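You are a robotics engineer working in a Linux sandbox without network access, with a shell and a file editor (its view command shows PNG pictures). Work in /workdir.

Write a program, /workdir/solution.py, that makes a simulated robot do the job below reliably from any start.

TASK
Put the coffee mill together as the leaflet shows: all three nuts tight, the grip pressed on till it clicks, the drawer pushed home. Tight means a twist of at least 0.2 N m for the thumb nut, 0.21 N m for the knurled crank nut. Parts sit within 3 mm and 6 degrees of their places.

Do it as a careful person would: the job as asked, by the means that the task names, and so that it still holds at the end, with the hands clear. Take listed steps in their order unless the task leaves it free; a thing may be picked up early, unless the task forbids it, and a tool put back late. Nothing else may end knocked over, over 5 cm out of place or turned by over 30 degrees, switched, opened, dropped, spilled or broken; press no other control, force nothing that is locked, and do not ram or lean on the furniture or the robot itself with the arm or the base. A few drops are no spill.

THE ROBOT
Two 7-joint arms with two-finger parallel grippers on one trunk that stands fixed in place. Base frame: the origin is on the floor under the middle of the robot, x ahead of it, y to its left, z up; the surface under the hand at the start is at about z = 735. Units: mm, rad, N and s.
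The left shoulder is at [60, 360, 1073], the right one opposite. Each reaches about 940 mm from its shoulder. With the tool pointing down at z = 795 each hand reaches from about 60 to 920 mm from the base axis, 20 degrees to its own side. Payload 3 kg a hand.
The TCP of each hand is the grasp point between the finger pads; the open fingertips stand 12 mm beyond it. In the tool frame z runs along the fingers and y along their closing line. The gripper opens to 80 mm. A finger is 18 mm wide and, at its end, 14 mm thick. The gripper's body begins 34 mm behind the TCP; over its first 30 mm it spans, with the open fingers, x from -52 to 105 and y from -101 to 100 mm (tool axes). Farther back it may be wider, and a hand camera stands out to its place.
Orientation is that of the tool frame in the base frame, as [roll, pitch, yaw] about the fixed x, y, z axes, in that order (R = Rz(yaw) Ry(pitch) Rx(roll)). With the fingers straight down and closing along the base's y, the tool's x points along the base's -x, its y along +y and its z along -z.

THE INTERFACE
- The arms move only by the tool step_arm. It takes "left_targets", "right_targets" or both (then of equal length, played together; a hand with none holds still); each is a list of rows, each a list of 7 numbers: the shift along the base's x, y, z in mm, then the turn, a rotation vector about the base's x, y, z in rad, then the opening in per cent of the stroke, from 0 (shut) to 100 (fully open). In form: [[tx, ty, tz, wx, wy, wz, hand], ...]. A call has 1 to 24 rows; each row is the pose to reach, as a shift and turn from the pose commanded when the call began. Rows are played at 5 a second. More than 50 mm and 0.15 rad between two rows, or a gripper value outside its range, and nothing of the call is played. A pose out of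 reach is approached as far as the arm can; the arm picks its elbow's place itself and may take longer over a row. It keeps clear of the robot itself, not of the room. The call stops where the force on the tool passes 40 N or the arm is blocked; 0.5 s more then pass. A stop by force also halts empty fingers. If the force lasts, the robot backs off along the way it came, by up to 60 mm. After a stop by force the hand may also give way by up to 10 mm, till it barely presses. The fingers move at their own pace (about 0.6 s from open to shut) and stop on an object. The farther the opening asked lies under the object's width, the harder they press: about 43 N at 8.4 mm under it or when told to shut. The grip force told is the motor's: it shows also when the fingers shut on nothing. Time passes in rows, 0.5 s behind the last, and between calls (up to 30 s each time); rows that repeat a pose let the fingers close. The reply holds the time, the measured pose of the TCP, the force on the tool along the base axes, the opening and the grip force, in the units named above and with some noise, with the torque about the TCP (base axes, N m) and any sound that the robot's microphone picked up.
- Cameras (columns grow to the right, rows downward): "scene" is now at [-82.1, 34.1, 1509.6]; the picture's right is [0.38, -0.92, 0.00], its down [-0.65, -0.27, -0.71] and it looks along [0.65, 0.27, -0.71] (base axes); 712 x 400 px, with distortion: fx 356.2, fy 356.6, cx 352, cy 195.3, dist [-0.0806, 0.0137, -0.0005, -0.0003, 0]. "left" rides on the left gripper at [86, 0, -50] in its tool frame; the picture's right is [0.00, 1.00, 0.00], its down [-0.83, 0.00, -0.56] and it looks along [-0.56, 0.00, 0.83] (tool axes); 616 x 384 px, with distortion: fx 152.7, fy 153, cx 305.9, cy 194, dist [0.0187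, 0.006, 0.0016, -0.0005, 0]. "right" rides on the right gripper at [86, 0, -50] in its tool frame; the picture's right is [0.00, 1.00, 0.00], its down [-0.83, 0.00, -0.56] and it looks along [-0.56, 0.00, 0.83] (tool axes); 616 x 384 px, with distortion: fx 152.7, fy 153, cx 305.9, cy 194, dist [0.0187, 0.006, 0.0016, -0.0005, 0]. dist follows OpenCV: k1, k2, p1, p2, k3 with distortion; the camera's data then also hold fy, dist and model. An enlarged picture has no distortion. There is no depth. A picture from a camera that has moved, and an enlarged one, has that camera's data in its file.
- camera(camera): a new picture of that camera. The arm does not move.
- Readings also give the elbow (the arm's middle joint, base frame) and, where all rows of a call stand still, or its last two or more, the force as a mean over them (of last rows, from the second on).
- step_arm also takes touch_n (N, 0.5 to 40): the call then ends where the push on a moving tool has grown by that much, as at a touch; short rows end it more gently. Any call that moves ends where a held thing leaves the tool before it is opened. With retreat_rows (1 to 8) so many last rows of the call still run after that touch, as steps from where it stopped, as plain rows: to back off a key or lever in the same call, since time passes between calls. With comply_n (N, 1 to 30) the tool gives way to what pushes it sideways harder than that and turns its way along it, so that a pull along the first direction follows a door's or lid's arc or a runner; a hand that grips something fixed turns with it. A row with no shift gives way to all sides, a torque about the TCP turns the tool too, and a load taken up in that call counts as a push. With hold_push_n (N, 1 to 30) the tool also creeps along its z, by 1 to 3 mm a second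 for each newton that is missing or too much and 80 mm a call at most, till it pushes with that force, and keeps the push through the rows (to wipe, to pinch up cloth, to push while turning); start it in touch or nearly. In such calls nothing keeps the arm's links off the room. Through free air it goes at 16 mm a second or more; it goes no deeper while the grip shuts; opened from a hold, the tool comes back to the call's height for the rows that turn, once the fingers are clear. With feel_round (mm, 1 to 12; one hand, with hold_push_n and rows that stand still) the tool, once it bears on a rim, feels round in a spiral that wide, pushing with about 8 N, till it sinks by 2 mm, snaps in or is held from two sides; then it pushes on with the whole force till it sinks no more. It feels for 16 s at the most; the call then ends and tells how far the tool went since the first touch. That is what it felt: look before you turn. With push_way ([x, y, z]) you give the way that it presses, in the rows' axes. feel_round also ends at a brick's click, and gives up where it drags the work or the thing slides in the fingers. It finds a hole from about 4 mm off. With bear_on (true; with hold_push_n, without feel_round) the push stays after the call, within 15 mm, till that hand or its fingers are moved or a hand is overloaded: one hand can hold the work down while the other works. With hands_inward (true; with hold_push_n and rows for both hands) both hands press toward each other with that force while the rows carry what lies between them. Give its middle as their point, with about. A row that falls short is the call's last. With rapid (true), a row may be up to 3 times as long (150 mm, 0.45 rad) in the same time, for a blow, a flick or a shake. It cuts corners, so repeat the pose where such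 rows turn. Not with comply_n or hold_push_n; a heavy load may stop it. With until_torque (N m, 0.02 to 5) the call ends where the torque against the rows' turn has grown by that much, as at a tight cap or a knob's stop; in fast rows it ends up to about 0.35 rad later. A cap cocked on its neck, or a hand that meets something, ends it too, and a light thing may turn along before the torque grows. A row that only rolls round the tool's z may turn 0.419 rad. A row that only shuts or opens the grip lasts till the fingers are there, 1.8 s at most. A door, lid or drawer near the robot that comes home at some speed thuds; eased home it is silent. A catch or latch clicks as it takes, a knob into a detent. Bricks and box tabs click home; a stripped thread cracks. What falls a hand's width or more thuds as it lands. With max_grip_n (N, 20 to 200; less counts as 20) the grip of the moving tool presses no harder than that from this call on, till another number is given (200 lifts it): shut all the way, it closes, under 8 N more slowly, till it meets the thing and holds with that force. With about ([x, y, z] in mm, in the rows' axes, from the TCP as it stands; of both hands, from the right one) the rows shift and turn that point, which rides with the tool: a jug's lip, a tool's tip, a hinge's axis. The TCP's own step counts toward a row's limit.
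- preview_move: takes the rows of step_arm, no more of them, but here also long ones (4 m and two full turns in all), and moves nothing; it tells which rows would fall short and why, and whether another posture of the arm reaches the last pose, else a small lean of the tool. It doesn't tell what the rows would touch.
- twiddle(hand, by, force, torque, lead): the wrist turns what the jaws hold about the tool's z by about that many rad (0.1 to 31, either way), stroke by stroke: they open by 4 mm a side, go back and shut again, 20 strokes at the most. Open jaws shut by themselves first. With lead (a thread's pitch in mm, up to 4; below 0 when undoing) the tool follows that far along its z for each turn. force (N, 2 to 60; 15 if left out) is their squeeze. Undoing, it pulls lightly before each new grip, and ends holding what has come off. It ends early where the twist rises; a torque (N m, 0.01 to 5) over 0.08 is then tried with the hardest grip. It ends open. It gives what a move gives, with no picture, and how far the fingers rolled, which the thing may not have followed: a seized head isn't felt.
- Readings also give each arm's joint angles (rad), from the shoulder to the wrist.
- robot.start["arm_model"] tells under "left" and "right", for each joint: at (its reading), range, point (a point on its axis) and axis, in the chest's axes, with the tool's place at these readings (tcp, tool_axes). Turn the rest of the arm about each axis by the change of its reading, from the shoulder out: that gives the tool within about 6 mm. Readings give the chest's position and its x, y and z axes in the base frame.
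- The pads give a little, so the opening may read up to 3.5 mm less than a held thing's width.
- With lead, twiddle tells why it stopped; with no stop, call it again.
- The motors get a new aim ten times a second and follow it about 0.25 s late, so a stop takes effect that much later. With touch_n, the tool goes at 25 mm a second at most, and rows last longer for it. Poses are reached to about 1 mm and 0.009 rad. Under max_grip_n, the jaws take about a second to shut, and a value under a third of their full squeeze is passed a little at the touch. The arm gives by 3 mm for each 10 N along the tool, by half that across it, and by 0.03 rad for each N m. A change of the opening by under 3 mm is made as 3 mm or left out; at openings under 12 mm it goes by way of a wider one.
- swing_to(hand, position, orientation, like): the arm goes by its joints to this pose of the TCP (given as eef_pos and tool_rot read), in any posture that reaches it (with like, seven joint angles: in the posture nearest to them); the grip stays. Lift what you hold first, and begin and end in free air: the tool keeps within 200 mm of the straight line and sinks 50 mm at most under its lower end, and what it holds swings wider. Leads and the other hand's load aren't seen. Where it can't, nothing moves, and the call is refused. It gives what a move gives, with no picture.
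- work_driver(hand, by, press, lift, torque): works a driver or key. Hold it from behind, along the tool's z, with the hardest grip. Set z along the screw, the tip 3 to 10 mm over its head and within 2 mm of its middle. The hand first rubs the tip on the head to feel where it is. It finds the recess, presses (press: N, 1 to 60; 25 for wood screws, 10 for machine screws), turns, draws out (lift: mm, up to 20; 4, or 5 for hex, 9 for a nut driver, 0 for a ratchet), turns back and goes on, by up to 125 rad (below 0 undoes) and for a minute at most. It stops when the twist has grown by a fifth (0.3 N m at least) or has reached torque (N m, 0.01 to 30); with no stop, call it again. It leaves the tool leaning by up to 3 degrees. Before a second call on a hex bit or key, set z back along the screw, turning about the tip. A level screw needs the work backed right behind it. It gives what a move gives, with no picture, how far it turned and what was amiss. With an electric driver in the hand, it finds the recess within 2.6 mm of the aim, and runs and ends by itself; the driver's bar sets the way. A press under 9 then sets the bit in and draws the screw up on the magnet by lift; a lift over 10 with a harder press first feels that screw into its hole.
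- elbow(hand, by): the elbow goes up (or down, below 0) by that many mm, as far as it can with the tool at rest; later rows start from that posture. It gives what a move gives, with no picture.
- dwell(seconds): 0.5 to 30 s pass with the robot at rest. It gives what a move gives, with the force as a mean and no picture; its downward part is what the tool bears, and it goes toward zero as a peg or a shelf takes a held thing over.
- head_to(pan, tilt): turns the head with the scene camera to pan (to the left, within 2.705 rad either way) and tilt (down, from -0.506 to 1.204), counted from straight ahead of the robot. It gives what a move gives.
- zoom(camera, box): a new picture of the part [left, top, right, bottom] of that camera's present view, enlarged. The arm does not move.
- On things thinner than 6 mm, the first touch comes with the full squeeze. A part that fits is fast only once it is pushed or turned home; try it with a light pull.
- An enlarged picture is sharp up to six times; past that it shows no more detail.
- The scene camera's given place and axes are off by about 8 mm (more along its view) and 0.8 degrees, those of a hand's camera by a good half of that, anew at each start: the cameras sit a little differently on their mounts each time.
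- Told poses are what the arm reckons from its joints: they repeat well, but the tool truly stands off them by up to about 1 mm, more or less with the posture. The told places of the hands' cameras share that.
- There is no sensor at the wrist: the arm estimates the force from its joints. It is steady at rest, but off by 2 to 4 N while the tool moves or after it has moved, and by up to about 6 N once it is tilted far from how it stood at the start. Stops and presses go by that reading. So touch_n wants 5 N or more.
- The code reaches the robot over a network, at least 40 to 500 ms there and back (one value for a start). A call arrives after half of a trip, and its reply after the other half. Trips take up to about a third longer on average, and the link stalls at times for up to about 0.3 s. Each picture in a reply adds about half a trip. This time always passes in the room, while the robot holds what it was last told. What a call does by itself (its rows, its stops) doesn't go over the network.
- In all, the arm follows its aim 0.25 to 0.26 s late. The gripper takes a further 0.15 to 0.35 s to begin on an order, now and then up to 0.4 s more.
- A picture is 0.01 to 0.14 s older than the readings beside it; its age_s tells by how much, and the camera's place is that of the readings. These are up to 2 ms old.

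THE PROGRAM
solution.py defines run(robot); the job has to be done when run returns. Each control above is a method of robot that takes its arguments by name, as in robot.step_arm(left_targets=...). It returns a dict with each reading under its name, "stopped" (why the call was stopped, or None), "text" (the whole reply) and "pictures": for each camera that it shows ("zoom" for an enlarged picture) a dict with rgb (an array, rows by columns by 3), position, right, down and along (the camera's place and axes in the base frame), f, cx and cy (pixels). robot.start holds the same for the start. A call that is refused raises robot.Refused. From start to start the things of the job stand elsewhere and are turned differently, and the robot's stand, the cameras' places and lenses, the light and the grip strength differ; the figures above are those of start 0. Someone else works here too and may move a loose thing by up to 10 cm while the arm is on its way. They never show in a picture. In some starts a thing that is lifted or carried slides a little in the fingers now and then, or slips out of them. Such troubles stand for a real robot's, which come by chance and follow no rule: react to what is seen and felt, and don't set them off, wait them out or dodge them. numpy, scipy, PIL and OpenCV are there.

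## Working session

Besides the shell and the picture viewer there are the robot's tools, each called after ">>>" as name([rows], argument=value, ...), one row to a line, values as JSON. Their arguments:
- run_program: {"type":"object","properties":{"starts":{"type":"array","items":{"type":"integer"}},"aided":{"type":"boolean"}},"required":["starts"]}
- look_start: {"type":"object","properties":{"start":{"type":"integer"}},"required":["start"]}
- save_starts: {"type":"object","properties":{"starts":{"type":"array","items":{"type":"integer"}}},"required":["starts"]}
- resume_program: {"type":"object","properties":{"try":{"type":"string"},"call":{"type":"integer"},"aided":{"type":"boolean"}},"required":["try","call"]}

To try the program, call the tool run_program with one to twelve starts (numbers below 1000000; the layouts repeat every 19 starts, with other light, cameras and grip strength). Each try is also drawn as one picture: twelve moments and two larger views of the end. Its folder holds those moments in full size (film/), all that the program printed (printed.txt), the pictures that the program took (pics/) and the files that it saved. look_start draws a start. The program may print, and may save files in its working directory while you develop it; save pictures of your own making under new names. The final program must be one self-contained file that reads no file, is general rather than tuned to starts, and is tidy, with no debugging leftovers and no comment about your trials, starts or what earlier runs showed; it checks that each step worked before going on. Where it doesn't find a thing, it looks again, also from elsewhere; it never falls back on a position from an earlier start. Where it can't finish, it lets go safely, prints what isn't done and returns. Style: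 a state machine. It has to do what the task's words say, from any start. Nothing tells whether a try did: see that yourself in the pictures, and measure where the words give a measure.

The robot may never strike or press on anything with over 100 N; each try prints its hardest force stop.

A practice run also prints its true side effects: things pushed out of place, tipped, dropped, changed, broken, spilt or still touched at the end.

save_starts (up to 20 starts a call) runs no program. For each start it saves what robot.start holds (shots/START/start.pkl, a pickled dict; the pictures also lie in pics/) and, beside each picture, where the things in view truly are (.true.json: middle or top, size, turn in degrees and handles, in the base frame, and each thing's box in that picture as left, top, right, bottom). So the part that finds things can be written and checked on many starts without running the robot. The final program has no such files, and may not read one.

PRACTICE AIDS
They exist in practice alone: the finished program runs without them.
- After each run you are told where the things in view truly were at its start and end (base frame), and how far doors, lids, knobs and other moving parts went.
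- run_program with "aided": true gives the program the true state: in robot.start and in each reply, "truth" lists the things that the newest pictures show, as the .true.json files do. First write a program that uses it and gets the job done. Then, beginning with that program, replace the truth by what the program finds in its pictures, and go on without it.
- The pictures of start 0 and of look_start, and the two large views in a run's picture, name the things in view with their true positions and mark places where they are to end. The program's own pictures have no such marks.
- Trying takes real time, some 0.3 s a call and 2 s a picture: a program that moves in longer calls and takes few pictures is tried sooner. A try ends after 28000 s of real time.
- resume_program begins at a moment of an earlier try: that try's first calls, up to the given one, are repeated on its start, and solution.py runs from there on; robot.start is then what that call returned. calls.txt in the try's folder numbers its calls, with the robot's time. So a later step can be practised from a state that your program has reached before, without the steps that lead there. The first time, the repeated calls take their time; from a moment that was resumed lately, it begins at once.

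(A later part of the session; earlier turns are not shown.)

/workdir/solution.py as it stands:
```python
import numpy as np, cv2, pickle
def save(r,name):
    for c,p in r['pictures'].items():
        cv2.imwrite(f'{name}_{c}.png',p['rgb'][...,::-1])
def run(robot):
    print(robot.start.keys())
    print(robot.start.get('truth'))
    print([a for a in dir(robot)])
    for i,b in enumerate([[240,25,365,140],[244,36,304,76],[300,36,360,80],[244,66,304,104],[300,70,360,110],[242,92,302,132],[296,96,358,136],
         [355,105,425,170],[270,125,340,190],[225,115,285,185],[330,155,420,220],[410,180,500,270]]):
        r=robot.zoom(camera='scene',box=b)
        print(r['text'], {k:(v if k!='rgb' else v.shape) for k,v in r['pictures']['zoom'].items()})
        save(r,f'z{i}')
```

```bash
cd /workdir; ls -R runs | head -80; head -c 5000 runs/002_start1/printed.txt; cat runs/002_start1/calls.txt
```

```text
runs:
002_start1

runs/002_start1:
calls.txt
film
film.png
pics
printed.txt
solution.py
z0_zoom.png
z10_zoom.png
z11_zoom.png
z1_zoom.png
z2_zoom.png
z3_zoom.png
z4_zoom.png
z5_zoom.png
z6_zoom.png
z7_zoom.png
z8_zoom.png
z9_zoom.png

runs/002_start1/film:
00_0s.png
01_0s.png
02_0s.png
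03_0s.png
04_0s.png
05_0s.png
06_3s.png
07_3s.png
08_3s.png
09_3s.png
10_3s.png
11_3s.png

runs/002_start1/pics:
000_left.json
000_left.png
000_right.json
000_right.png
000_scene.json
000_scene.png
001_zoom.json
001_zoom.png
002_zoom.json
002_zoom.png
003_zoom.json
003_zoom.png
004_zoom.json
004_zoom.png
005_zoom.json
005_zoom.png
006_zoom.json
006_zoom.png
007_zoom.json
007_zoom.png
008_zoom.json
008_zoom.png
009_zoom.json
009_zoom.png
010_zoom.json
010_zoom.png
011_zoom.json
011_zoom.png
012_zoom.json
012_zoom.png
dict_keys(['stopped', 'text', 't', 'left_eef_pos', 'left_tool_rot', 'left_wrist_force', 'left_wrist_torque', 'left_grip_width', 'left_grip_force', 'left_joint angles', 'left_elbow', 'right_eef_pos', 'right_tool_rot', 'right_wrist_force', 'right_wrist_torque', 'right_grip_width', 'right_grip_force', 'right_joint angles', 'right_elbow', 'chest position', 'chest axes', 'head pan, tilt', 'truth', 'pictures', 'arm_model'])
[{'name': 'coffee mill case', 'centre': [788.0, 288.0, 808.0], 'size': [160.0, 132.0, 147.0], 'yaw': -103.0, 'tilt': 0, 'foot_top_z': [735.0, 882.0]}, {'name': 'ring burr', 'centre': [669.0, 590.0, 748.0], 'size': [56.0, 41.0, 27.0], 'yaw': -47.0, 'tilt': 0, 'foot_top_z': [735.0, 762.0]}, {'name': 'burr spindle', 'centre': [551.0, 479.0, 804.0], 'size': [27.0, 27.0, 126.0], 'yaw': -87.0, 'tilt': 0, 'foot_top_z': [741.0, 867.0]}, {'name': 'brass mill hopper', 'centre': [588.0, 759.0, 757.0], 'size': [88.0, 88.0, 45.0], 'yaw': -167.0, 'tilt': 0, 'foot_top_z': [735.0, 780.0]}, {'name': 'bearing bridge', 'centre': [473.0, 698.0, 740.0], 'size': [142.0, 22.0, 10.0], 'yaw': 64.0, 'tilt': 0, 'foot_top_z': [735.0, 745.0]}, {'name': 'mill crank', 'centre': [544.0, 190.0, 748.0], 'size': [103.0, 22.0, 27.0], 'yaw': 0.0, 'tilt': 0, 'foot_top_z': [735.0, 762.0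]}, {'name': 'wooden mill drawer', 'centre': [561.0, 332.0, 754.0], 'size': [67.0, 120.0, 39.0], 'yaw': -71.0, 'tilt': 0, 'foot_top_z': [735.0, 774.0]}, {'name': 'thumb nut', 'centre': [460.0, 69.0, 742.0], 'size': [27.0, 26.0, 15.0], 'yaw': -16.0, 'tilt': 0, 'foot_top_z': [735.0, 750.0]}, {'name': 'thumb nut', 'centre': [469.0, -88.0, 742.0], 'size': [27.0, 26.0, 15.0], 'yaw': 136.0, 'tilt': 0, 'foot_top_z': [735.0, 750.0]}, {'name': 'knurled crank nut', 'centre': [652.0, 36.0, 745.0], 'size': [30.0, 29.0, 20.0], 'yaw': 165.0, 'tilt': 0, 'foot_top_z': [735.0, 755.0]}, {'name': 'crank grip', 'centre': [594.0, -65.0, 752.0], 'size': [31.0, 31.0, 34.0], 'yaw': -109.0, 'tilt': 0, 'foot_top_z': [735.0, 769.0]}, {'name': 'table up button', 'centre': [395.0, -60.0, 692.0], 'handles': [[392.0, -60.0, 692.0]], 'moves': 'slides', 'axis': [1.0, 0.0, 0.0], 'now': -0.0, 'shut_open': [0.0, 2.0]}, {'name': 'table down button', 'centre': [395.0, -103.0, 692.0], 'handles': [[392.0, -103.0, 692.0]], 'moves': 'slides', 'axis': [1.0, 0.0, 0.0], 'now': -0.0, 'shut_open': [0.0, 2.0]}]
['Refused', '__class__', '__copy__', '__deepcopy__', '__delattr__', '__dict__', '__dir__', '__doc__', '__eq__', '__firstlineno__', '__format__', '__ge__', '__getattr__', '__getattribute__', '__getstate__', '__gt__', '__hash__', '__init__', '__init_subclass__', '__le__', '__lt__', '__module__', '__ne__', '__new__', '__reduce__', '__reduce_ex__', '__repr__', '__setattr__', '__sizeof__', '__static_attributes__', '__str__', '__subclasshook__', '__weakref__', '_answer', '_n', 'start']
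3.32 times; it has an f, cx and cy of its own {'position': array([ -87.8,   36. , 1502.9]), 'right': array([ 0.4266, -0.9044,  0.    ]), 'down': array([-0.6869, -0.324 , -0.6505]), 'along': array([ 0.5884,  0.2776, -0.7595]), 'f': 1109.9, 'cx': 525.3, 'cy': 581.6, 'age_s': 0.084, 'rgb': (398, 712, 3)}
9.32 times; it has an f, cx and cy of its own {'position': array([ -87.7,   36. , 1502.9]), 'right': array([ 0.4266, -0.9044,  0.    ]), 'down': array([-0.6869, -0.324 , -0.6505]), 'along': array([ 0.5884,  0.2776, -0.7595]), 'f': 3111.5, 'cx': 1098.3, 'cy': 1520.4, 'age_s': 0.101, 'rgb': (398, 712, 3)}
8.65 times; it has an f, cx and cy of its own {'position': array([ -87.8,   36. , 1502.9]), 'right': array([ 0.4266, -0.9044,  0.    ]), 'down': array([-0.6869, -0.324 , -0.6505]), 'along': array([ 0.5884,  0.2776, -0.7595]), 'f': 2890.6, 'cx': 549.9, 'cy': 1403.5, 'age_s': 0.075, 'rgb': (398, 712, 3)}
9.97 times; it has an f, cx and cy of its own {'position': array([ -87.8,   36. , 1502.9]), 'right': array([ 0.4266, -0.9044,  0.    ]), 'down': array([-0.6869, -0.324 , -0.6505]), 'along': array([ 0.5884,  0.2776, -0.7595]), 'f': 3329.6, 'cx': 1146.2, 'cy': 1312.9, 'age_s': 0.092, 'rgb': (398, 712, 3)}
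9.65 times; it has an f, cx and cy of its own {'position': array([ -87.8,   36. , 1502.9]), 'right': array([ 0.4266, -0.9044,  0.    ]), 'down': array([-0.6869, -0.324 , -0.6505]), 'along': array([ 0.5884,  0.2776, -0.7595]), 'f': 3224.1, 'cx': 570.9, 'cy': 1223.6, 'age_s': 0.099, 'rgb': (398, 712, 3)}
9.63 times; it has an f, cx and cy of its own {'position': array([ -87.8,   36. , 1502.9]), 'right': array([ 0.4266, -0.9044,  0.    ]), 'down': array([-0.6869, -0.324 , -0.6505]), 'along': array([ 0.5884,  0.2776, -0.7595]), 'f': 3216.8, 'cx': 1136.1, 'cy': 1009.0, 'age_s': 0.083, 'rgb': (398, 712, 3)}
9.79 times; it has an f, cx and cy of its own {'position': array([ -87.8,   36. , 1502.9]), 'right': array([ 0.4266, -0.9044,  0.    ]), 'down': array([-0.6869, -0.324 , -0.6505]), 'along': array([ 0.5884,  0.2776, -0.7595]), 'f': 3268.5, 'cx': 602.6, 'cy': 978.7, 'age_s': 0.101, 'rgb': (398, 712, 3)}
6.04 times; it has an f1 0.1 s zoom
2 0.3 s zoom
3 0.6 s zoom
4 0.8 s zoom
5 1.1 s zoom
6 1.3 s zoom
7 1.6 s zoom
8 1.8 s zoom
9 2.1 s zoom
10 2.3 s zoom
11 2.6 s zoom
12 2.8 s zoom
```

```bash
cd /workdir; cat > mont.py <<'E'
import sys,cv2,numpy as np
def mont(files,out,cols=2,scale=1.0,label=True):
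    ims=[]
    for f in files:
        im=cv2.imread(f) if isinstance(f,str) else f.copy()
        if scale!=1: im=cv2.resize(im,None,fx=scale,fy=scale,interpolation=cv2.INTER_AREA if scale<1 else cv2.INTER_CUBIC)
        if label and isinstance(f,str): cv2.putText(im,f.split('/')[-1][:-4],(4,14),0,0.45,(0,0,255),1)
        ims.append(im)
    h=max(i.shape[0] for i in ims); w=max(i.shape[1] for i in ims)
    rows=(len(ims)+cols-1)//cols
    M=np.zeros((rows*h,cols*w,3),np.uint8)
    for k,i in enumerate(ims): M[k//cols*h:k//cols*h+i.shape[0],k%cols*w:k%cols*w+i.shape[1]]=i
    cv2.imwrite(out,M)
if __name__=='__main__':
    mont(sys.argv[4:],sys.argv[1],int(sys.argv[2]),float(sys.argv[3]))
E
python3 mont.py /tmp/a.png 2 1 runs/002_start1/z{1,2,3,4,5,6}_zoom.png; python3 mont.py /tmp/b.png 2 1 runs/002_start1/z{0,7,8,9,10,11}_zoom.png
```

```text
(no output)
```

View /tmp/a.png

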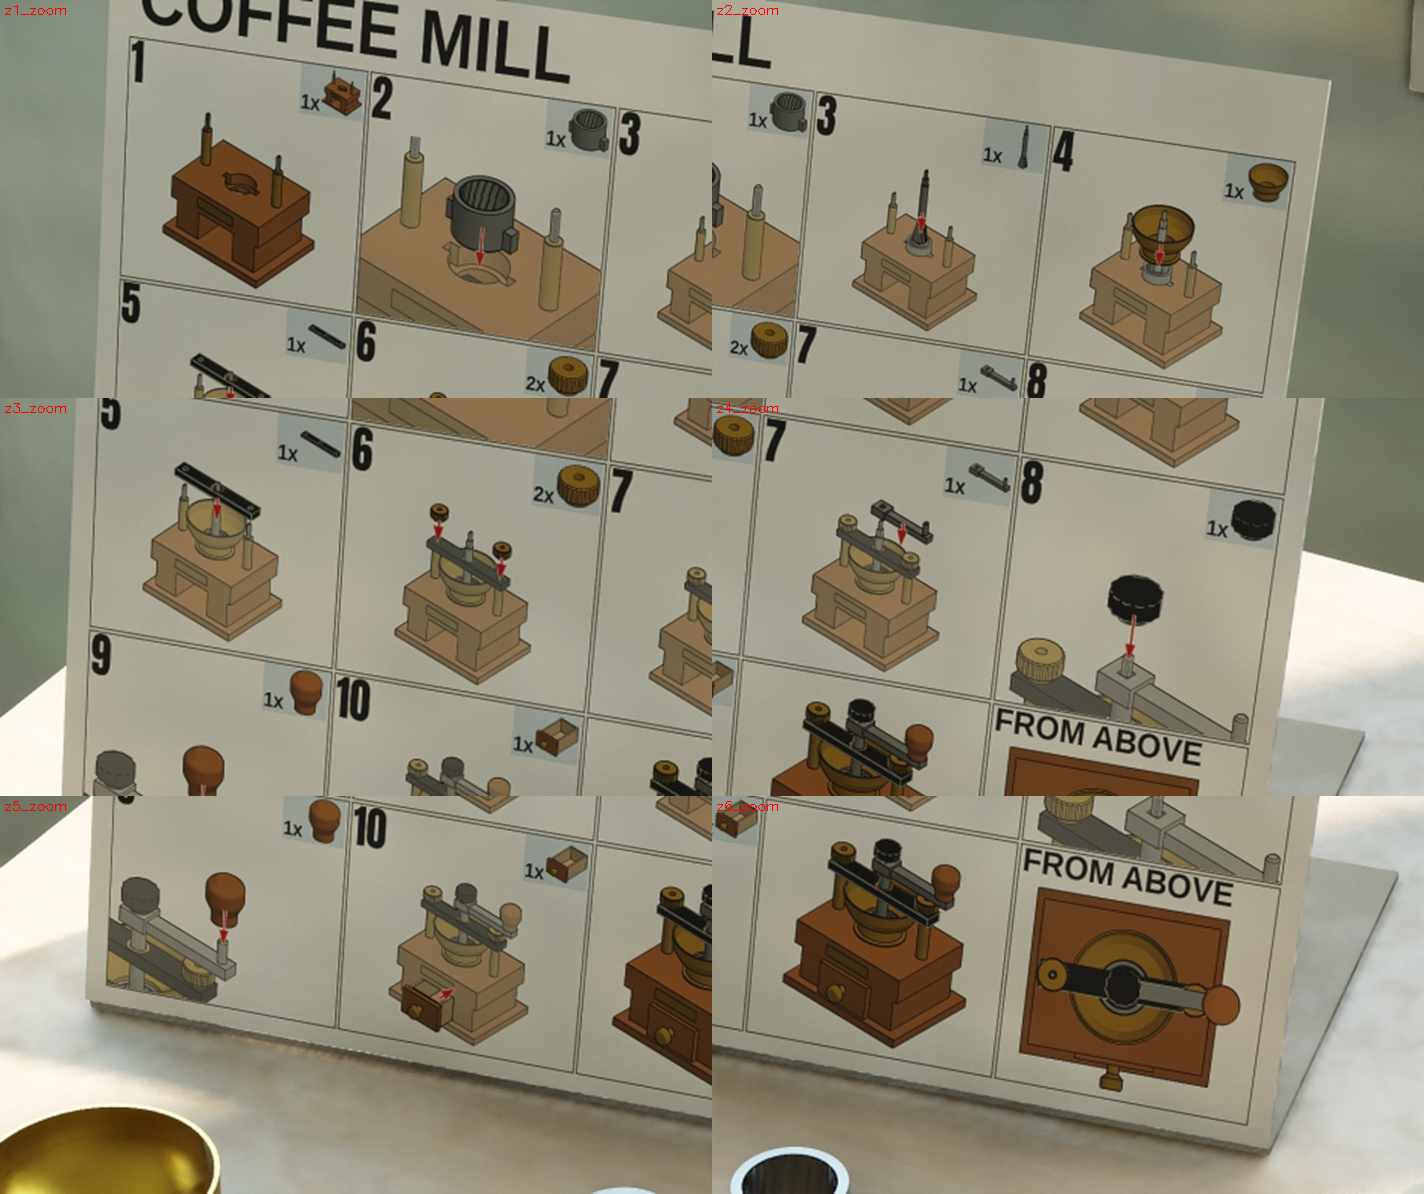

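View /tmp/b.png

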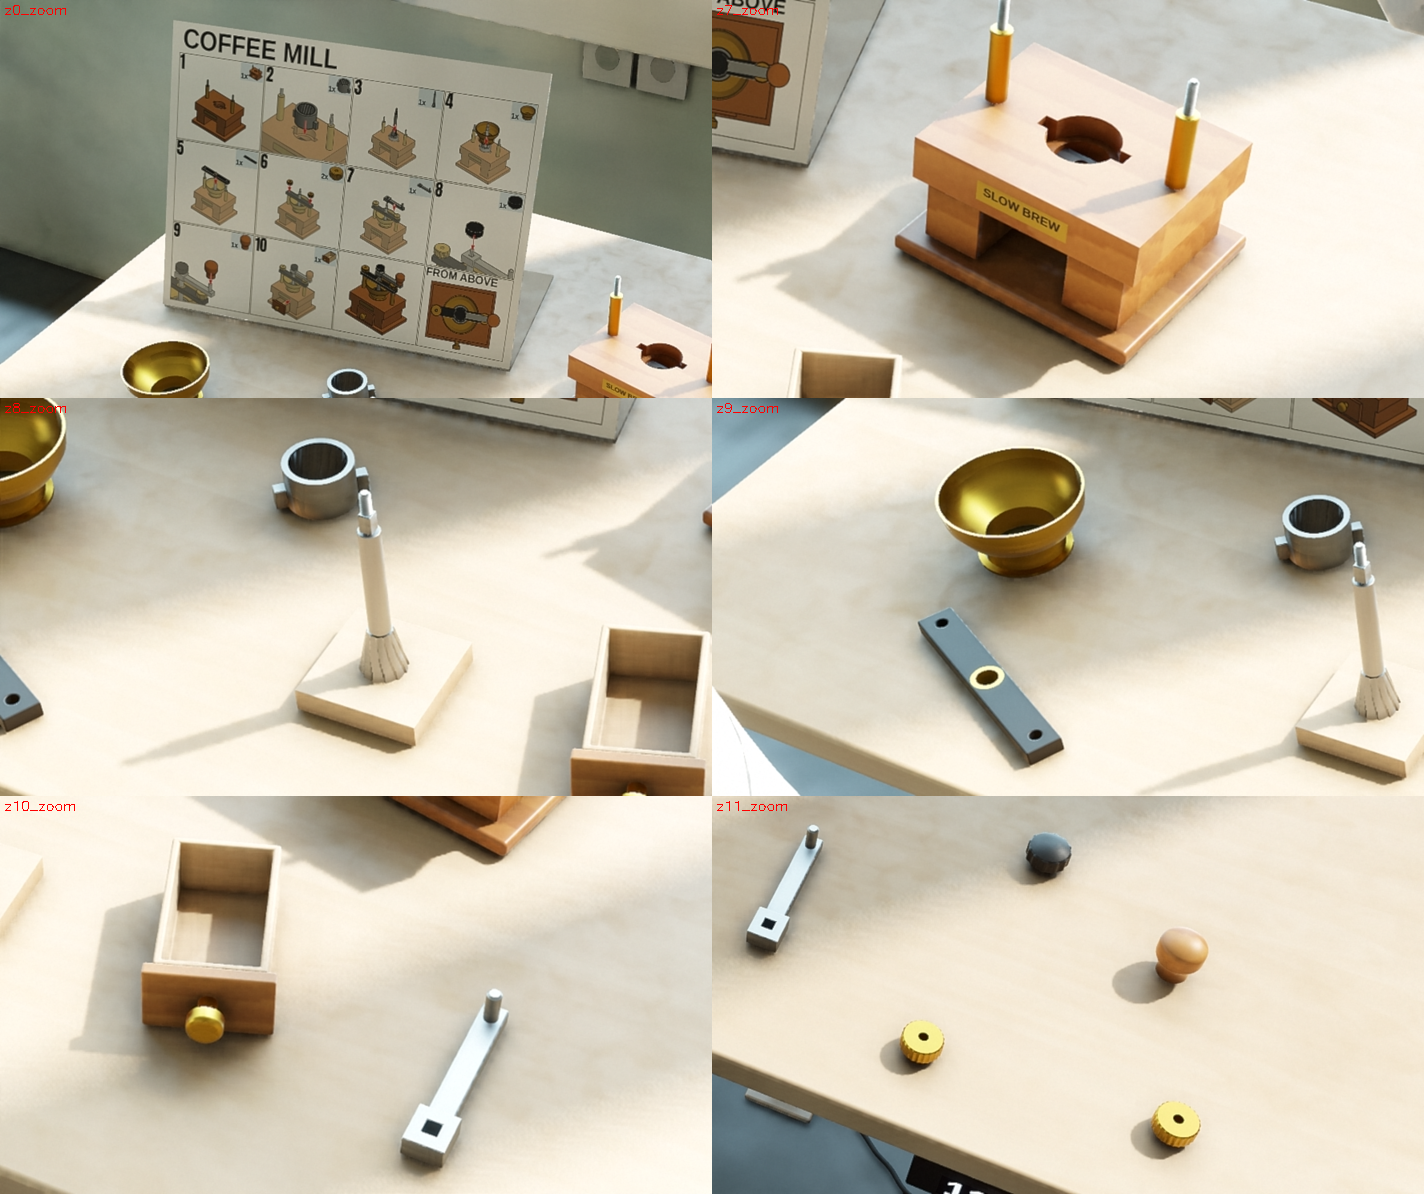

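```bash
cd /workdir; mkdir -p dev; cat > dev/lib0.py <<'E'
import numpy as np, cv2, pickle, time
from scipy.spatial.transform import Rotation as Rot
def Rz(a): return Rot.from_euler('z',a).as_matrix()
def Ry(a): return Rot.from_euler('y',a).as_matrix()
def Rx(a): return Rot.from_euler('x',a).as_matrix()
DOWN=np.diag([-1.,1,-1])
def down(yaw=0,pitch=0,roll=0):
    return Rz(yaw)@DOWN@Ry(pitch)@Rx(roll)
class Bot:
    def __init__(s,robot):
        s.r=robot; s.last=robot.start; s.open={'left':100,'right':100}; s.log=[]
        for h in s.open:
            if robot.start[h+'_grip_force']>5: s.open[h]=0
            else: s.open[h]=min(100,robot.start[h+'_grip_width']/0.8)
    def pose(s,h):
        return np.array(s.last[h+'_eef_pos']),Rot.from_euler('xyz',s.last[h+'_tool_rot']).as_matrix()
    def call(s,name,**k):
        r=getattr(s.r,name)(**k)
        if 'left_eef_pos' in r: s.last=r
        return r
    def move(s,h,p=None,R=None,op=None,step=45,rstep=0.14,hold=0,**k):
        p0,R0=s.pose(h)
        p=p0 if p is None else np.array(p,float); R=R0 if R is None else R
        if op is not None: s.open[h]=op
        d=p-p0; w=Rot.from_matrix(R@R0.T).as_rotvec()
        n=max(1,int(np.ceil(max(np.linalg.norm(d)/step,np.linalg.norm(w)/rstep))))
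        done=0
        while done<n:
            m=min(24-hold,n-done)
            rows=[[*(d*(i+1)/n),*(w*(i+1)/n),s.open[h]] for i in range(m)]
            done+=m
            if done==n: rows+=[rows[-1]]*hold
            r=s.call('step_arm',**{h+'_targets':[[float(x) for x in row] for row in rows]},**k)
            if r['stopped']: print('STOPPED',r['stopped']); break
        return r
    def show(s,h,tag=''):
        r=s.last
        print(tag,'t',r['t'],r[h+'_eef_pos'],r[h+'_tool_rot'],'F',r[h+'_wrist_force'],'T',r[h+'_wrist_torque'],'w',r[h+'_grip_width'],r[h+'_grip_force'],'q',r[h+'_joint angles'])
E
cat > dev/e1.py <<'E'
def run(robot):
    b=Bot(robot)
    t=time.time()
    r=b.move('left',[450,450,1000],down(0))
    print(r['text']); print(r.keys(), r.get('pictures',{}).keys(), time.time()-t)
    r=b.move('left',[450,450,1000],down(0)); b.show('left')
    r=b.move('left',[450,450,1000],down(0)); b.show('left')
    r=b.call('dwell',seconds=1); print(r['text'])
    r=b.call('camera',camera='left'); print(r['text'],r.keys())
    r=b.call('preview_move',left_targets=[[300,-500,-200,0,0,0,100]]); print(r)
    r=b.call('preview_move',left_targets=[[350,-500,-250,0,0,0,100]]); print(r)
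    r=b.call('preview_move',left_targets=[[0,0,0,0,0,2,100],[0,0,0,0,0,3,100],[0,0,0,0,0,4,100]]); print(r)
    r=b.call('preview_move',left_targets=[[0,0,0,0,0,-2,100],[0,0,0,0,0,-3,100],[0,0,0,0,0,-4,100]]); print(r)
    # right hand looks at the left hand from the side
    b.move('left',[500,330,1000],down(0))
    b.move('right',[480,0,1040],down(np.pi/2,0))
    b.move('right',[500,40,1030],Rz(np.pi/2)@Ry(-0.9)@DOWN); b.show('right')
    for a in [0,np.pi/2,-np.pi/2,-np.pi*0.99]:
        b.move('left',[500,330,1000],down(a/2));b.move('left',[500,330,1000],down(a)); b.show('left')
        b.call('camera',camera='right')
        b.call('zoom',camera='right',box=[200,110,412,250])
        b.move('left',[500,330,1000],down(a/2))
    b.move('left',[500,330,1000],down(0))
    b.call('camera',camera='scene')
    b.call('zoom',camera='left',box=[190,220,420,363])
E
cat dev/lib0.py dev/e1.py > solution.py
```

```text
(no output)
```

>>> run_program(starts=[1], aided=true)

```text
start 1: the program ran to its end; ended at 41 s after 35 calls; force stops 0; side effects: none; picture: runs/003_start1/film.png
truly, at the start (base frame, mm): coffee mill case middle [788.0, 288.0, 808.0], turned -103.0 degrees; ring burr middle [669.0, 590.0, 748.0], turned -47.0 degrees; burr spindle middle [551.0, 479.0, 804.0], turned -87.0 degrees; brass mill hopper middle [588.0, 759.0, 757.0], turned -167.0 degrees; bearing bridge middle [473.0, 698.0, 740.0], turned 64.0 degrees; mill crank middle [544.0, 190.0, 748.0], turned 0.0 degrees; wooden mill drawer middle [561.0, 332.0, 754.0], turned -71.0 degrees; thumb nut middle [460.0, 69.0, 742.0], turned -16.0 degrees; thumb nut middle [469.0, -88.0, 742.0], turned 136.0 degrees; knurled crank nut middle [652.0, 36.0, 745.0],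 turned 165.0 degrees; crank grip middle [594.0, -65.0, 752.0], turned -109.0 degrees; table up button middle [395.0, -60.0, 692.0], slid to -0.0 (shut 0.0, open 2.0); table down button middle [395.0, -103.0, 692.0], slid to -0.0 (shut 0.0, open 2.0)
truly, at the end (base frame, mm): coffee mill case middle [788.0, 288.0, 808.0], turned -103.0 degrees; ring burr middle [669.0, 590.0, 748.0], turned -47.0 degrees; burr spindle middle [551.0, 479.0, 804.0], turned -87.0 degrees; brass mill hopper middle [588.0, 759.0, 757.0], turned -167.0 degrees; bearing bridge middle [473.0, 698.0, 740.0], turned 64.0 degrees; mill crank middle [544.0, 190.0, 748.0], turned 0.0 degrees; wooden mill drawer middle [561.0, 332.0, 754.0], turned -71.0 degrees; thumb nut middle [460.0, 69.0, 742.0], turned -16.0 degrees; thumb nut middle [469.0, -88.0, 742.0], turned 136.0 degrees; knurled crank nut middle [652.0, 36.0, 745.0], turned 165.0 degrees; crank grip middle [594.0, -65.0, 752.0], turned -109.0 degrees; spindle block middle [551.0, 479.0, 742.0], turned -87.0 degrees; table up button middle [395.0, -60.0, 692.0], slid to -0.0 (shut 0.0, open 2.0); table down button middle [395.0, -103.0, 692.0], slid to -0.0 (shut 0.0, open 2.0); sit-stand table top middle [746.0, 345.0, 688.0], slid to -0.0 (shut 0.0, open 400.0)
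truly, parts that move: table up button slides from 0 (shut) to 2 (open) mm: -0 at the start, -0 to -0 on the way, -0 at the end; table down button slides from 0 (shut) to 2 (open) mm: -0 at the start, -0 to -0 on the way, -0 at the end; sit-stand table top slides from 0 (shut) to 400 (open) mm: -0 at the start, -0 to -0 on the way, -0 at the end
op_z': [735.0, 780.0]}, {'name': 'bearing bridge', 'centre': [473.0, 698.0, 740.0], 'size': [142.0, 22.0, 10.0], 'yaw': 64.0, 'tilt': 0, 'foot_top_z': [735.0, 745.0]}, {'name': 'mill crank', 'centre': [544.0, 190.0, 748.0], 'size': [103.0, 22.0, 27.0], 'yaw': 0.0, 'tilt': 0, 'foot_top_z': [735.0, 762.0]}, {'name': 'wooden mill drawer', 'centre': [561.0, 332.0, 754.0], 'size': [67.0, 120.0, 39.0], 'yaw': -71.0, 'tilt': 0, 'foot_top_z': [735.0, 774.0]}, {'name': 'thumb nut', 'centre': [460.0, 69.0, 742.0], 'size': [27.0, 26.0, 15.0], 'yaw': -16.0, 'tilt': 0, 'foot_top_z': [735.0, 750.0]}, {'name': 'thumb nut', 'centre': [469.0, -88.0, 742.0], 'size': [27.0, 26.0, 15.0], 'yaw': 136.0, 'tilt': 0, 'foot_top_z': [735.0, 750.0]}, {'name': 'knurled crank nut', 'centre': [652.0, 36.0, 745.0], 'size': [30.0, 29.0, 20.0], 'yaw': 165.0, 'tilt': 0, 'foot_top_z': [735.0, 755.0]}, {'name': 'crank grip', 'centre': [594.0, -65.0, 752.0], 'size': [31.0, 31.0, 34.0], 'yaw': -109.0, 'tilt': 0, 'foot_top_z': [735.0, 769.0]}, {'name': 'spindle block', 'centre': [551.0, 479.0, 742.0], 'size': [70.0, 70.0, 14.0], 'yaw': -87.0, 'tilt': 0, 'foot_top_z': [735.0, 749.0]}, {'name': 'table up button', 'centre': [395.0, -60.0, 692.0], 'handles': [[392.0, -60.0, 692.0]], 'moves': 'slides', 'axis': [1.0, 0.0, 0.0], 'now': -0.0, 'shut_open': [0.0, 2.0]}, {'name': 'table down button', 'centre': [395.0, -103.0, 692.0], 'handles': [[392.0, -103.0, 692.0]], 'moves':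 'slides', 'axis': [1.0, 0.0, 0.0], 'now': -0.0, 'shut_open': [0.0, 2.0]}, {'name': 'sit-stand table top', 'centre': [746.0, 345.0, 688.0], 'moves': 'slides', 'axis': [0.0, 0.0, 1.0], 'now': -0.0, 'shut_open': [0.0, 400.0]}], 'pictures': {}}
 t 13.0 [499.1, 40.4, 1030.6] [3.136, 0.899, -1.573] F [0.5, -1.9, 1.6] T [-0.26, -0.19, -0.03] w 80.1 0.1 q [0.501, 0.065, 0.127, 2.243, 1.325, 0.707, -1.965]
 t 14.7 [500.6, 329.6, 1000.7] [-3.138, 0.002, -3.142] F [-2.5, -0.7, 1.5] T [0.12, -0.27, 0.06] w 80.1 0.1 q [-0.232, -0.234, 0.298, 2.515, 0.094, 0.85, -0.003]
 t 19.8 [499.7, 330.5, 1000.2] [-3.14, 0.0, -1.567] F [-3.1, -2.2, -0.3] T [0.28, -0.43, 0.06] w 80.1 0.1 q [-0.449, -0.258, 0.513, 2.517, 0.166, 0.855, 1.517]
 t 27.0 [499.8, 329.9, 999.6] [-3.138, -0.002, 1.569] F [-2.7, -1.3, 0.4] T [0.19, -0.26, 0.01] w 80.1 0.0 q [-0.049, -0.223, 0.117, 2.517, 0.033, 0.85, -1.529]
 t 34.3 [500.4, 330.2, 1000.3] [-3.14, -0.002, 0.033] F [-2.2, -1.4, -0.4] T [0.21, -0.34, 0.13] w 80.1 0.0 q [0.103, -0.223, -0.035, 2.519, -0.014, 0.845, -3.03]
```

```bash
cd /workdir; ls runs; cat runs/003*/printed.txt | cut -c1-900; ls runs/003*/pics; cat runs/003*/calls.txt
```

```text
002_start1
003_start1
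t: 2.4
left_eef_pos: [450.0, 449.7, 1000.2]
left_tool_rot: [3.138, -0.002, 3.142]
left_wrist_force: [-1.5, -3.1, 1.5]
left_wrist_torque: [0.28, -0.13, 0.15]
left_grip_width: 80.1
left_grip_force: 0.1
left_joint angles: [-0.353, -0.353, 0.129, 2.639, 0.054, 0.853, -0.267]
left_elbow: [34.1, 338.9, 1398.0]
right_eef_pos: [484.7, 10.9, 1105.4]
right_tool_rot: [3.141, 0.0, -3.141]
right_wrist_force: [-0.1, -0.8, 0.5]
right_wrist_torque: [-0.01, 0.07, 0.05]
right_grip_width: 80.1
right_grip_force: 0.1
right_joint angles: [0.627, 0.024, 0.091, 1.95, -0.002, 1.168, 0.719]
right_elbow: [128.1, -300.9, 1387.1]
left joints allow a turn about the tool's z of: [4.189, -3.142]
chest position: [-0.1, 0.2, 1073.0]
chest axes: [[1.0, -0.0001, 0.0001], [0.0001, 1.0, -0.0001], [-0.0001, 0.0001, 1.0]]
head pan, tilt: [0.442, 0.862]
dict_keys(['stopped', 'text', 't', 'left_eef_pos', 'left_tool_rot', 'left_wrist_force', 'left_wrist_torque', 'left_grip_width', 'left_grip_force', 'left_joint angles', 'left_elbow', 'right_eef_pos', 'right_tool_rot', 'right_wrist_force', 'right_wrist_torque', 'right_grip_width', 'right_grip_force', 'right_joint angles', 'right_elbow', "left joints allow a turn about the tool's z of", 'chest position', 'chest axes', 'head pan, tilt', 'truth', 'pictures']) dict_keys([]) 1.480029821395874
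 t 3.3 [450.0, 449.7, 1000.2] [-3.141, 0.002, 3.14] F [-1.7, -2.6, 1.4] T [0.27, -0.2, 0.15] w 80.1 0.0 q [-0.351, -0.353, 0.127, 2.641, 0.058, 0.852, -0.272]
 t 4.1 [449.8, 450.5, 999.6] [-3.141, 0.0, 3.14] F [-1.5, -1.3, 2.1] T [0.19, -0.2, 0.16] w 80.1 0.1 q [-0.353, -0.353, 0.126, 2.642, 0.058, 0.85, -0.272]
t: 5.8
left_eef_pos: [449.9, 450.3, 999.9]
left_tool_rot: [-3.141, 0.002, 3.14]
left_wrist_force: [-1.7, -1.3, 1.5]
left_mean force: [-1.66, -1.27, 1.53]
left_wrist_torque: [0.16, -0.25, 0.16]
left_grip_width: 80.1
left_grip_force: 0.0
left_joint angles: [-0.353, -0.353, 0.126, 2.641, 0.058, 0.85, -0.272]
left_elbow: [32.9, 338.8, 1397.9]
right_eef_pos: [484.9, 10.7, 1105.3]
right_tool_rot: [3.141, 0.0, -3.141]
right_wrist_force: [-0.1, -0.6, 0.5]
right_mean force: [-0.14, -0.63, 0.54]
right_wrist_torque: [-0.02, 0.07, 0.05]
right_grip_width: 80.1
right_grip_force: 0.1
right_joint angles: [0.627, 0.024, 0.091, 1.95, -0.002, 1.168, 0.719]
right_elbow: [128.1, -300.9, 1387.1]
chest position: [0.0, 0.1, 1073.0]
chest axes: [[1.0, 0.0, 0.0], [0.0, 1.0, 0.0], [0.0, 0.0, 1.0]]
head pan, tilt: [0.442, 0.862]
taken dict_keys(['stopped', 'text', 'taken', 'truth', 'pictures'])
{'stopped': None, 'text': 'every row is in reach', 'every row is in reach': '', 'truth': [{'name': 'coffee mill case', 'centre': [788.0, 288.0, 808.0], 'size': [160.0, 132.0, 147.0], 'yaw': -103.0, 'tilt': 0, 'foot_top_z': [735.0, 882.0]}, {'name': 'ring burr', 'centre': [669.0, 590.0, 748.0], 'size': [56.0, 41.0, 27.0], 'yaw': -47.0, 'tilt': 0, 'foot_top_z': [735.0, 762.0]}, {'name': 'burr spindle', 'centre': [551.0, 479.0, 804.0], 'size': [27.0, 27.0, 126.0], 'yaw': -87.0, 'tilt': 0, 'foot_top_z': [741.0, 867.0]}, {'name': 'brass mill hopper', 'centre': [588.0, 759.0, 757.0], 'size': [88.0, 88.0, 45.0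], 'yaw': -167.0, 'tilt': 0, 'foot_top_z': [735.0, 780.0]}, {'name': 'bearing bridge', 'centre': [473.0, 698.0, 740.0], 'size': [142.0, 22.0, 10.0], 'yaw': 64.0, 'tilt': 0, 'foot_top_z': [735.0, 745.0]}, {'name': 'mill crank', 'centre': [544.0, 190.0, 748.0], 'size': [103.0, 22.0, 27.0], '
{'stopped': None, 'text': 'left hand would fall short: row 1 (row 1: the arm is stretched; short by 54.0 mm and 0.0 rad; no clear posture reaches the last pose from here)', 'left hand would fall short': 'row 1 (row 1: the arm is stretched; short by 54.0 mm and 0.0 rad; no clear posture reaches the last pose from here)', 'truth': [{'name': 'coffee mill case', 'centre': [788.0, 288.0, 808.0], 'size': [160.0, 132.0, 147.0], 'yaw': -103.0, 'tilt': 0, 'foot_top_z': [735.0, 882.0]}, {'name': 'ring burr', 'centre': [669.0, 590.0, 748.0], 'size': [56.0, 41.0, 27.0], 'yaw': -47.0, 'tilt': 0, 'foot_top_z': [735.0, 762.0]}, {'name': 'burr spindle', 'centre': [551.0, 479.0, 804.0], 'size': [27.0, 27.0, 126.0], 'yaw': -87.0, 'tilt': 0, 'foot_top_z': [741.0, 867.0]}, {'name': 'brass mill hopper', 'centre': [588.0, 759.0, 757.0], 'size': [88.0, 88.0, 45.0], 'yaw': -167.0, 'tilt': 0, 'foot_top_z': [735.
{'stopped': None, 'text': 'left hand would fall short: row 3 (row 3: joint 2, 7 at its end (1 is at the shoulder); short by 2.0 mm and 0.733 rad; another posture of the arm reaches the last pose)', 'left hand would fall short': 'row 3 (row 3: joint 2, 7 at its end (1 is at the shoulder); short by 2.0 mm and 0.733 rad; another posture of the arm reaches the last pose)', 'truth': [{'name': 'coffee mill case', 'centre': [788.0, 288.0, 808.0], 'size': [160.0, 132.0, 147.0], 'yaw': -103.0, 'tilt': 0, 'foot_top_z': [735.0, 882.0]}, {'name': 'ring burr', 'centre': [669.0, 590.0, 748.0], 'size': [56.0, 41.0, 27.0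], 'yaw': -47.0, 'tilt': 0, 'foot_top_z': [735.0, 762.0]}, {'name': 'burr spindle', 'centre': [551.0, 479.0, 804.0], 'size': [27.0, 27.0, 126.0], 'yaw': -87.0, 'tilt': 0, 'foot_top_z': [741.0, 867.0]}, {'name': 'brass mill hopper', 'centre': [588.0, 759.0, 757.0], 'size': [88.0, 88.0, 45
{'stopped': None, 'text': 'every row is in reach', 'every row is in reach': '', 'truth': [{'name': 'coffee mill case', 'centre': [788.0, 288.0, 808.0], 'size': [160.0, 132.0, 147.0], 'yaw': -103.0, 'tilt': 0, 'foot_top_z': [735.0, 882.0]}, {'name': 'ring burr', 'centre': [669.0, 590.0, 748.0], 'size': [56.0, 41.0, 27.0], 'yaw': -47.0, 'tilt': 0, 'foot_top_z': [735.0, 762.0]}, {'name': 'burr spindle', 'centre': [551.0, 479.0, 804.0], 'size': [27.0, 27.0, 126.0], 'yaw': -87.0, 'tilt': 0, 'foot_top_z': [741.0, 867.0]}, {'name': 'brass mill hopper', 'centre': [588.0, 759.0, 757.0], 'size': [88.0, 88.0, 45.0], 'yaw': -167.0, 'tilt': 0, 'foot_top_z': [735.0, 780.0]}, {'name': 'bearing bridge', 'centre': [473.0, 698.0, 740.0], 'size': [142.0, 22.0, 10.0], 'yaw': 64.0, 'tilt': 0, 'foot_top_z': [735.0, 745.0]}, {'name': 'mill crank', 'centre': [544.0, 190.0, 748.0], 'size': [103.0, 22.0, 27.0], '
 t 13.0 [499.1, 40.4, 1030.6] [3.136, 0.899, -1.573] F [0.5, -1.9, 1.6] T [-0.26, -0.19, -0.03] w 80.1 0.1 q [0.501, 0.065, 0.127, 2.243, 1.325, 0.707, -1.965]
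 t 14.7 [500.6, 329.6, 1000.7] [-3.138, 0.002, -3.142] F [-2.5, -0.7, 1.5] T [0.12, -0.27, 0.06] w 80.1 0.1 q [-0.232, -0.234, 0.298, 2.515, 0.094, 0.85, -0.003]
 t 19.8 [499.7, 330.5, 1000.2] [-3.14, 0.0, -1.567] F [-3.1, -2.2, -0.3] T [0.28, -0.43, 0.06] w 80.1 0.1 q [-0.449, -0.258, 0.513, 2.517, 0.166, 0.855, 1.517]
 t 27.0 [499.8, 329.9, 999.6] [-3.138, -0.002, 1.569] F [-2.7, -1.3, 0.4] T [0.19, -0.26, 0.01] w 80.1 0.0 q [-0.049, -0.223, 0.117, 2.517, 0.033, 0.85, -1.529]
 t 34.3 [500.4, 330.2, 1000.3] [-3.14, -0.002, 0.033] F [-2.2, -1.4, -0.4] T [0.21, -0.34, 0.13] w 80.1 0.0 q [0.103, -0.223, -0.035, 2.519, -0.014, 0.845, -3.03]
000_left.json
000_left.png
000_right.json
000_right.png
000_scene.json
000_scene.png
006_left.json
006_left.png
017_right.json
017_right.png
018_zoom.json
018_zoom.png
023_right.json
023_right.png
024_zoom.json
024_zoom.png
029_right.json
029_right.png
031_zoom.json
031_zoom.png
036_right.json
036_right.png
037_zoom.json
037_zoom.png
041_scene.json
041_scene.png
042_zoom.json
042_zoom.png
1 2.4 s step_arm
2 3.3 s step_arm
3 4.1 s step_arm
4 5.8 s dwell
5 5.9 s camera
6 6.2 s preview_move
7 6.3 s preview_move
8 6.5 s preview_move
9 6.6 s preview_move
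10 7.9 s step_arm
11 10.9 s step_arm
12 13.0 s step_arm
13 13.9 s step_arm
14 14.7 s step_arm
15 14.9 s camera
16 15.1 s zoom
17 16.1 s step_arm
18 17.9 s step_arm
19 19.8 s step_arm
20 19.9 s camera
21 20.1 s zoom
22 22.1 s step_arm
23 25.2 s step_arm
24 27.0 s step_arm
25 27.2 s camera
26 27.4 s zoom
27 29.3 s step_arm
28 31.2 s step_arm
29 34.3 s step_arm
30 34.4 s camera
31 34.6 s zoom
32 37.8 s step_arm
33 40.9 s step_arm
34 41.0 s camera
35 41.2 s zoom
```

```bash
cd /workdir/runs/003_start1/pics; python3 /workdir/mont.py /tmp/a.png 2 1.1 018_zoom.png 024_zoom.png 031_zoom.png 037_zoom.png 042_zoom.png 006_left.png; cat 042_zoom.json
```

```text
{"position": [413.4, 330.1, 1050.4], "right": [0.0046, 1.0, -0.001], "down": [0.8241, -0.0032, 0.5665], "along": [0.5665, -0.0035, -0.8241], "f": 414.5, "cx": 309.8, "cy": -63.5, "age_s": 0.094}
```

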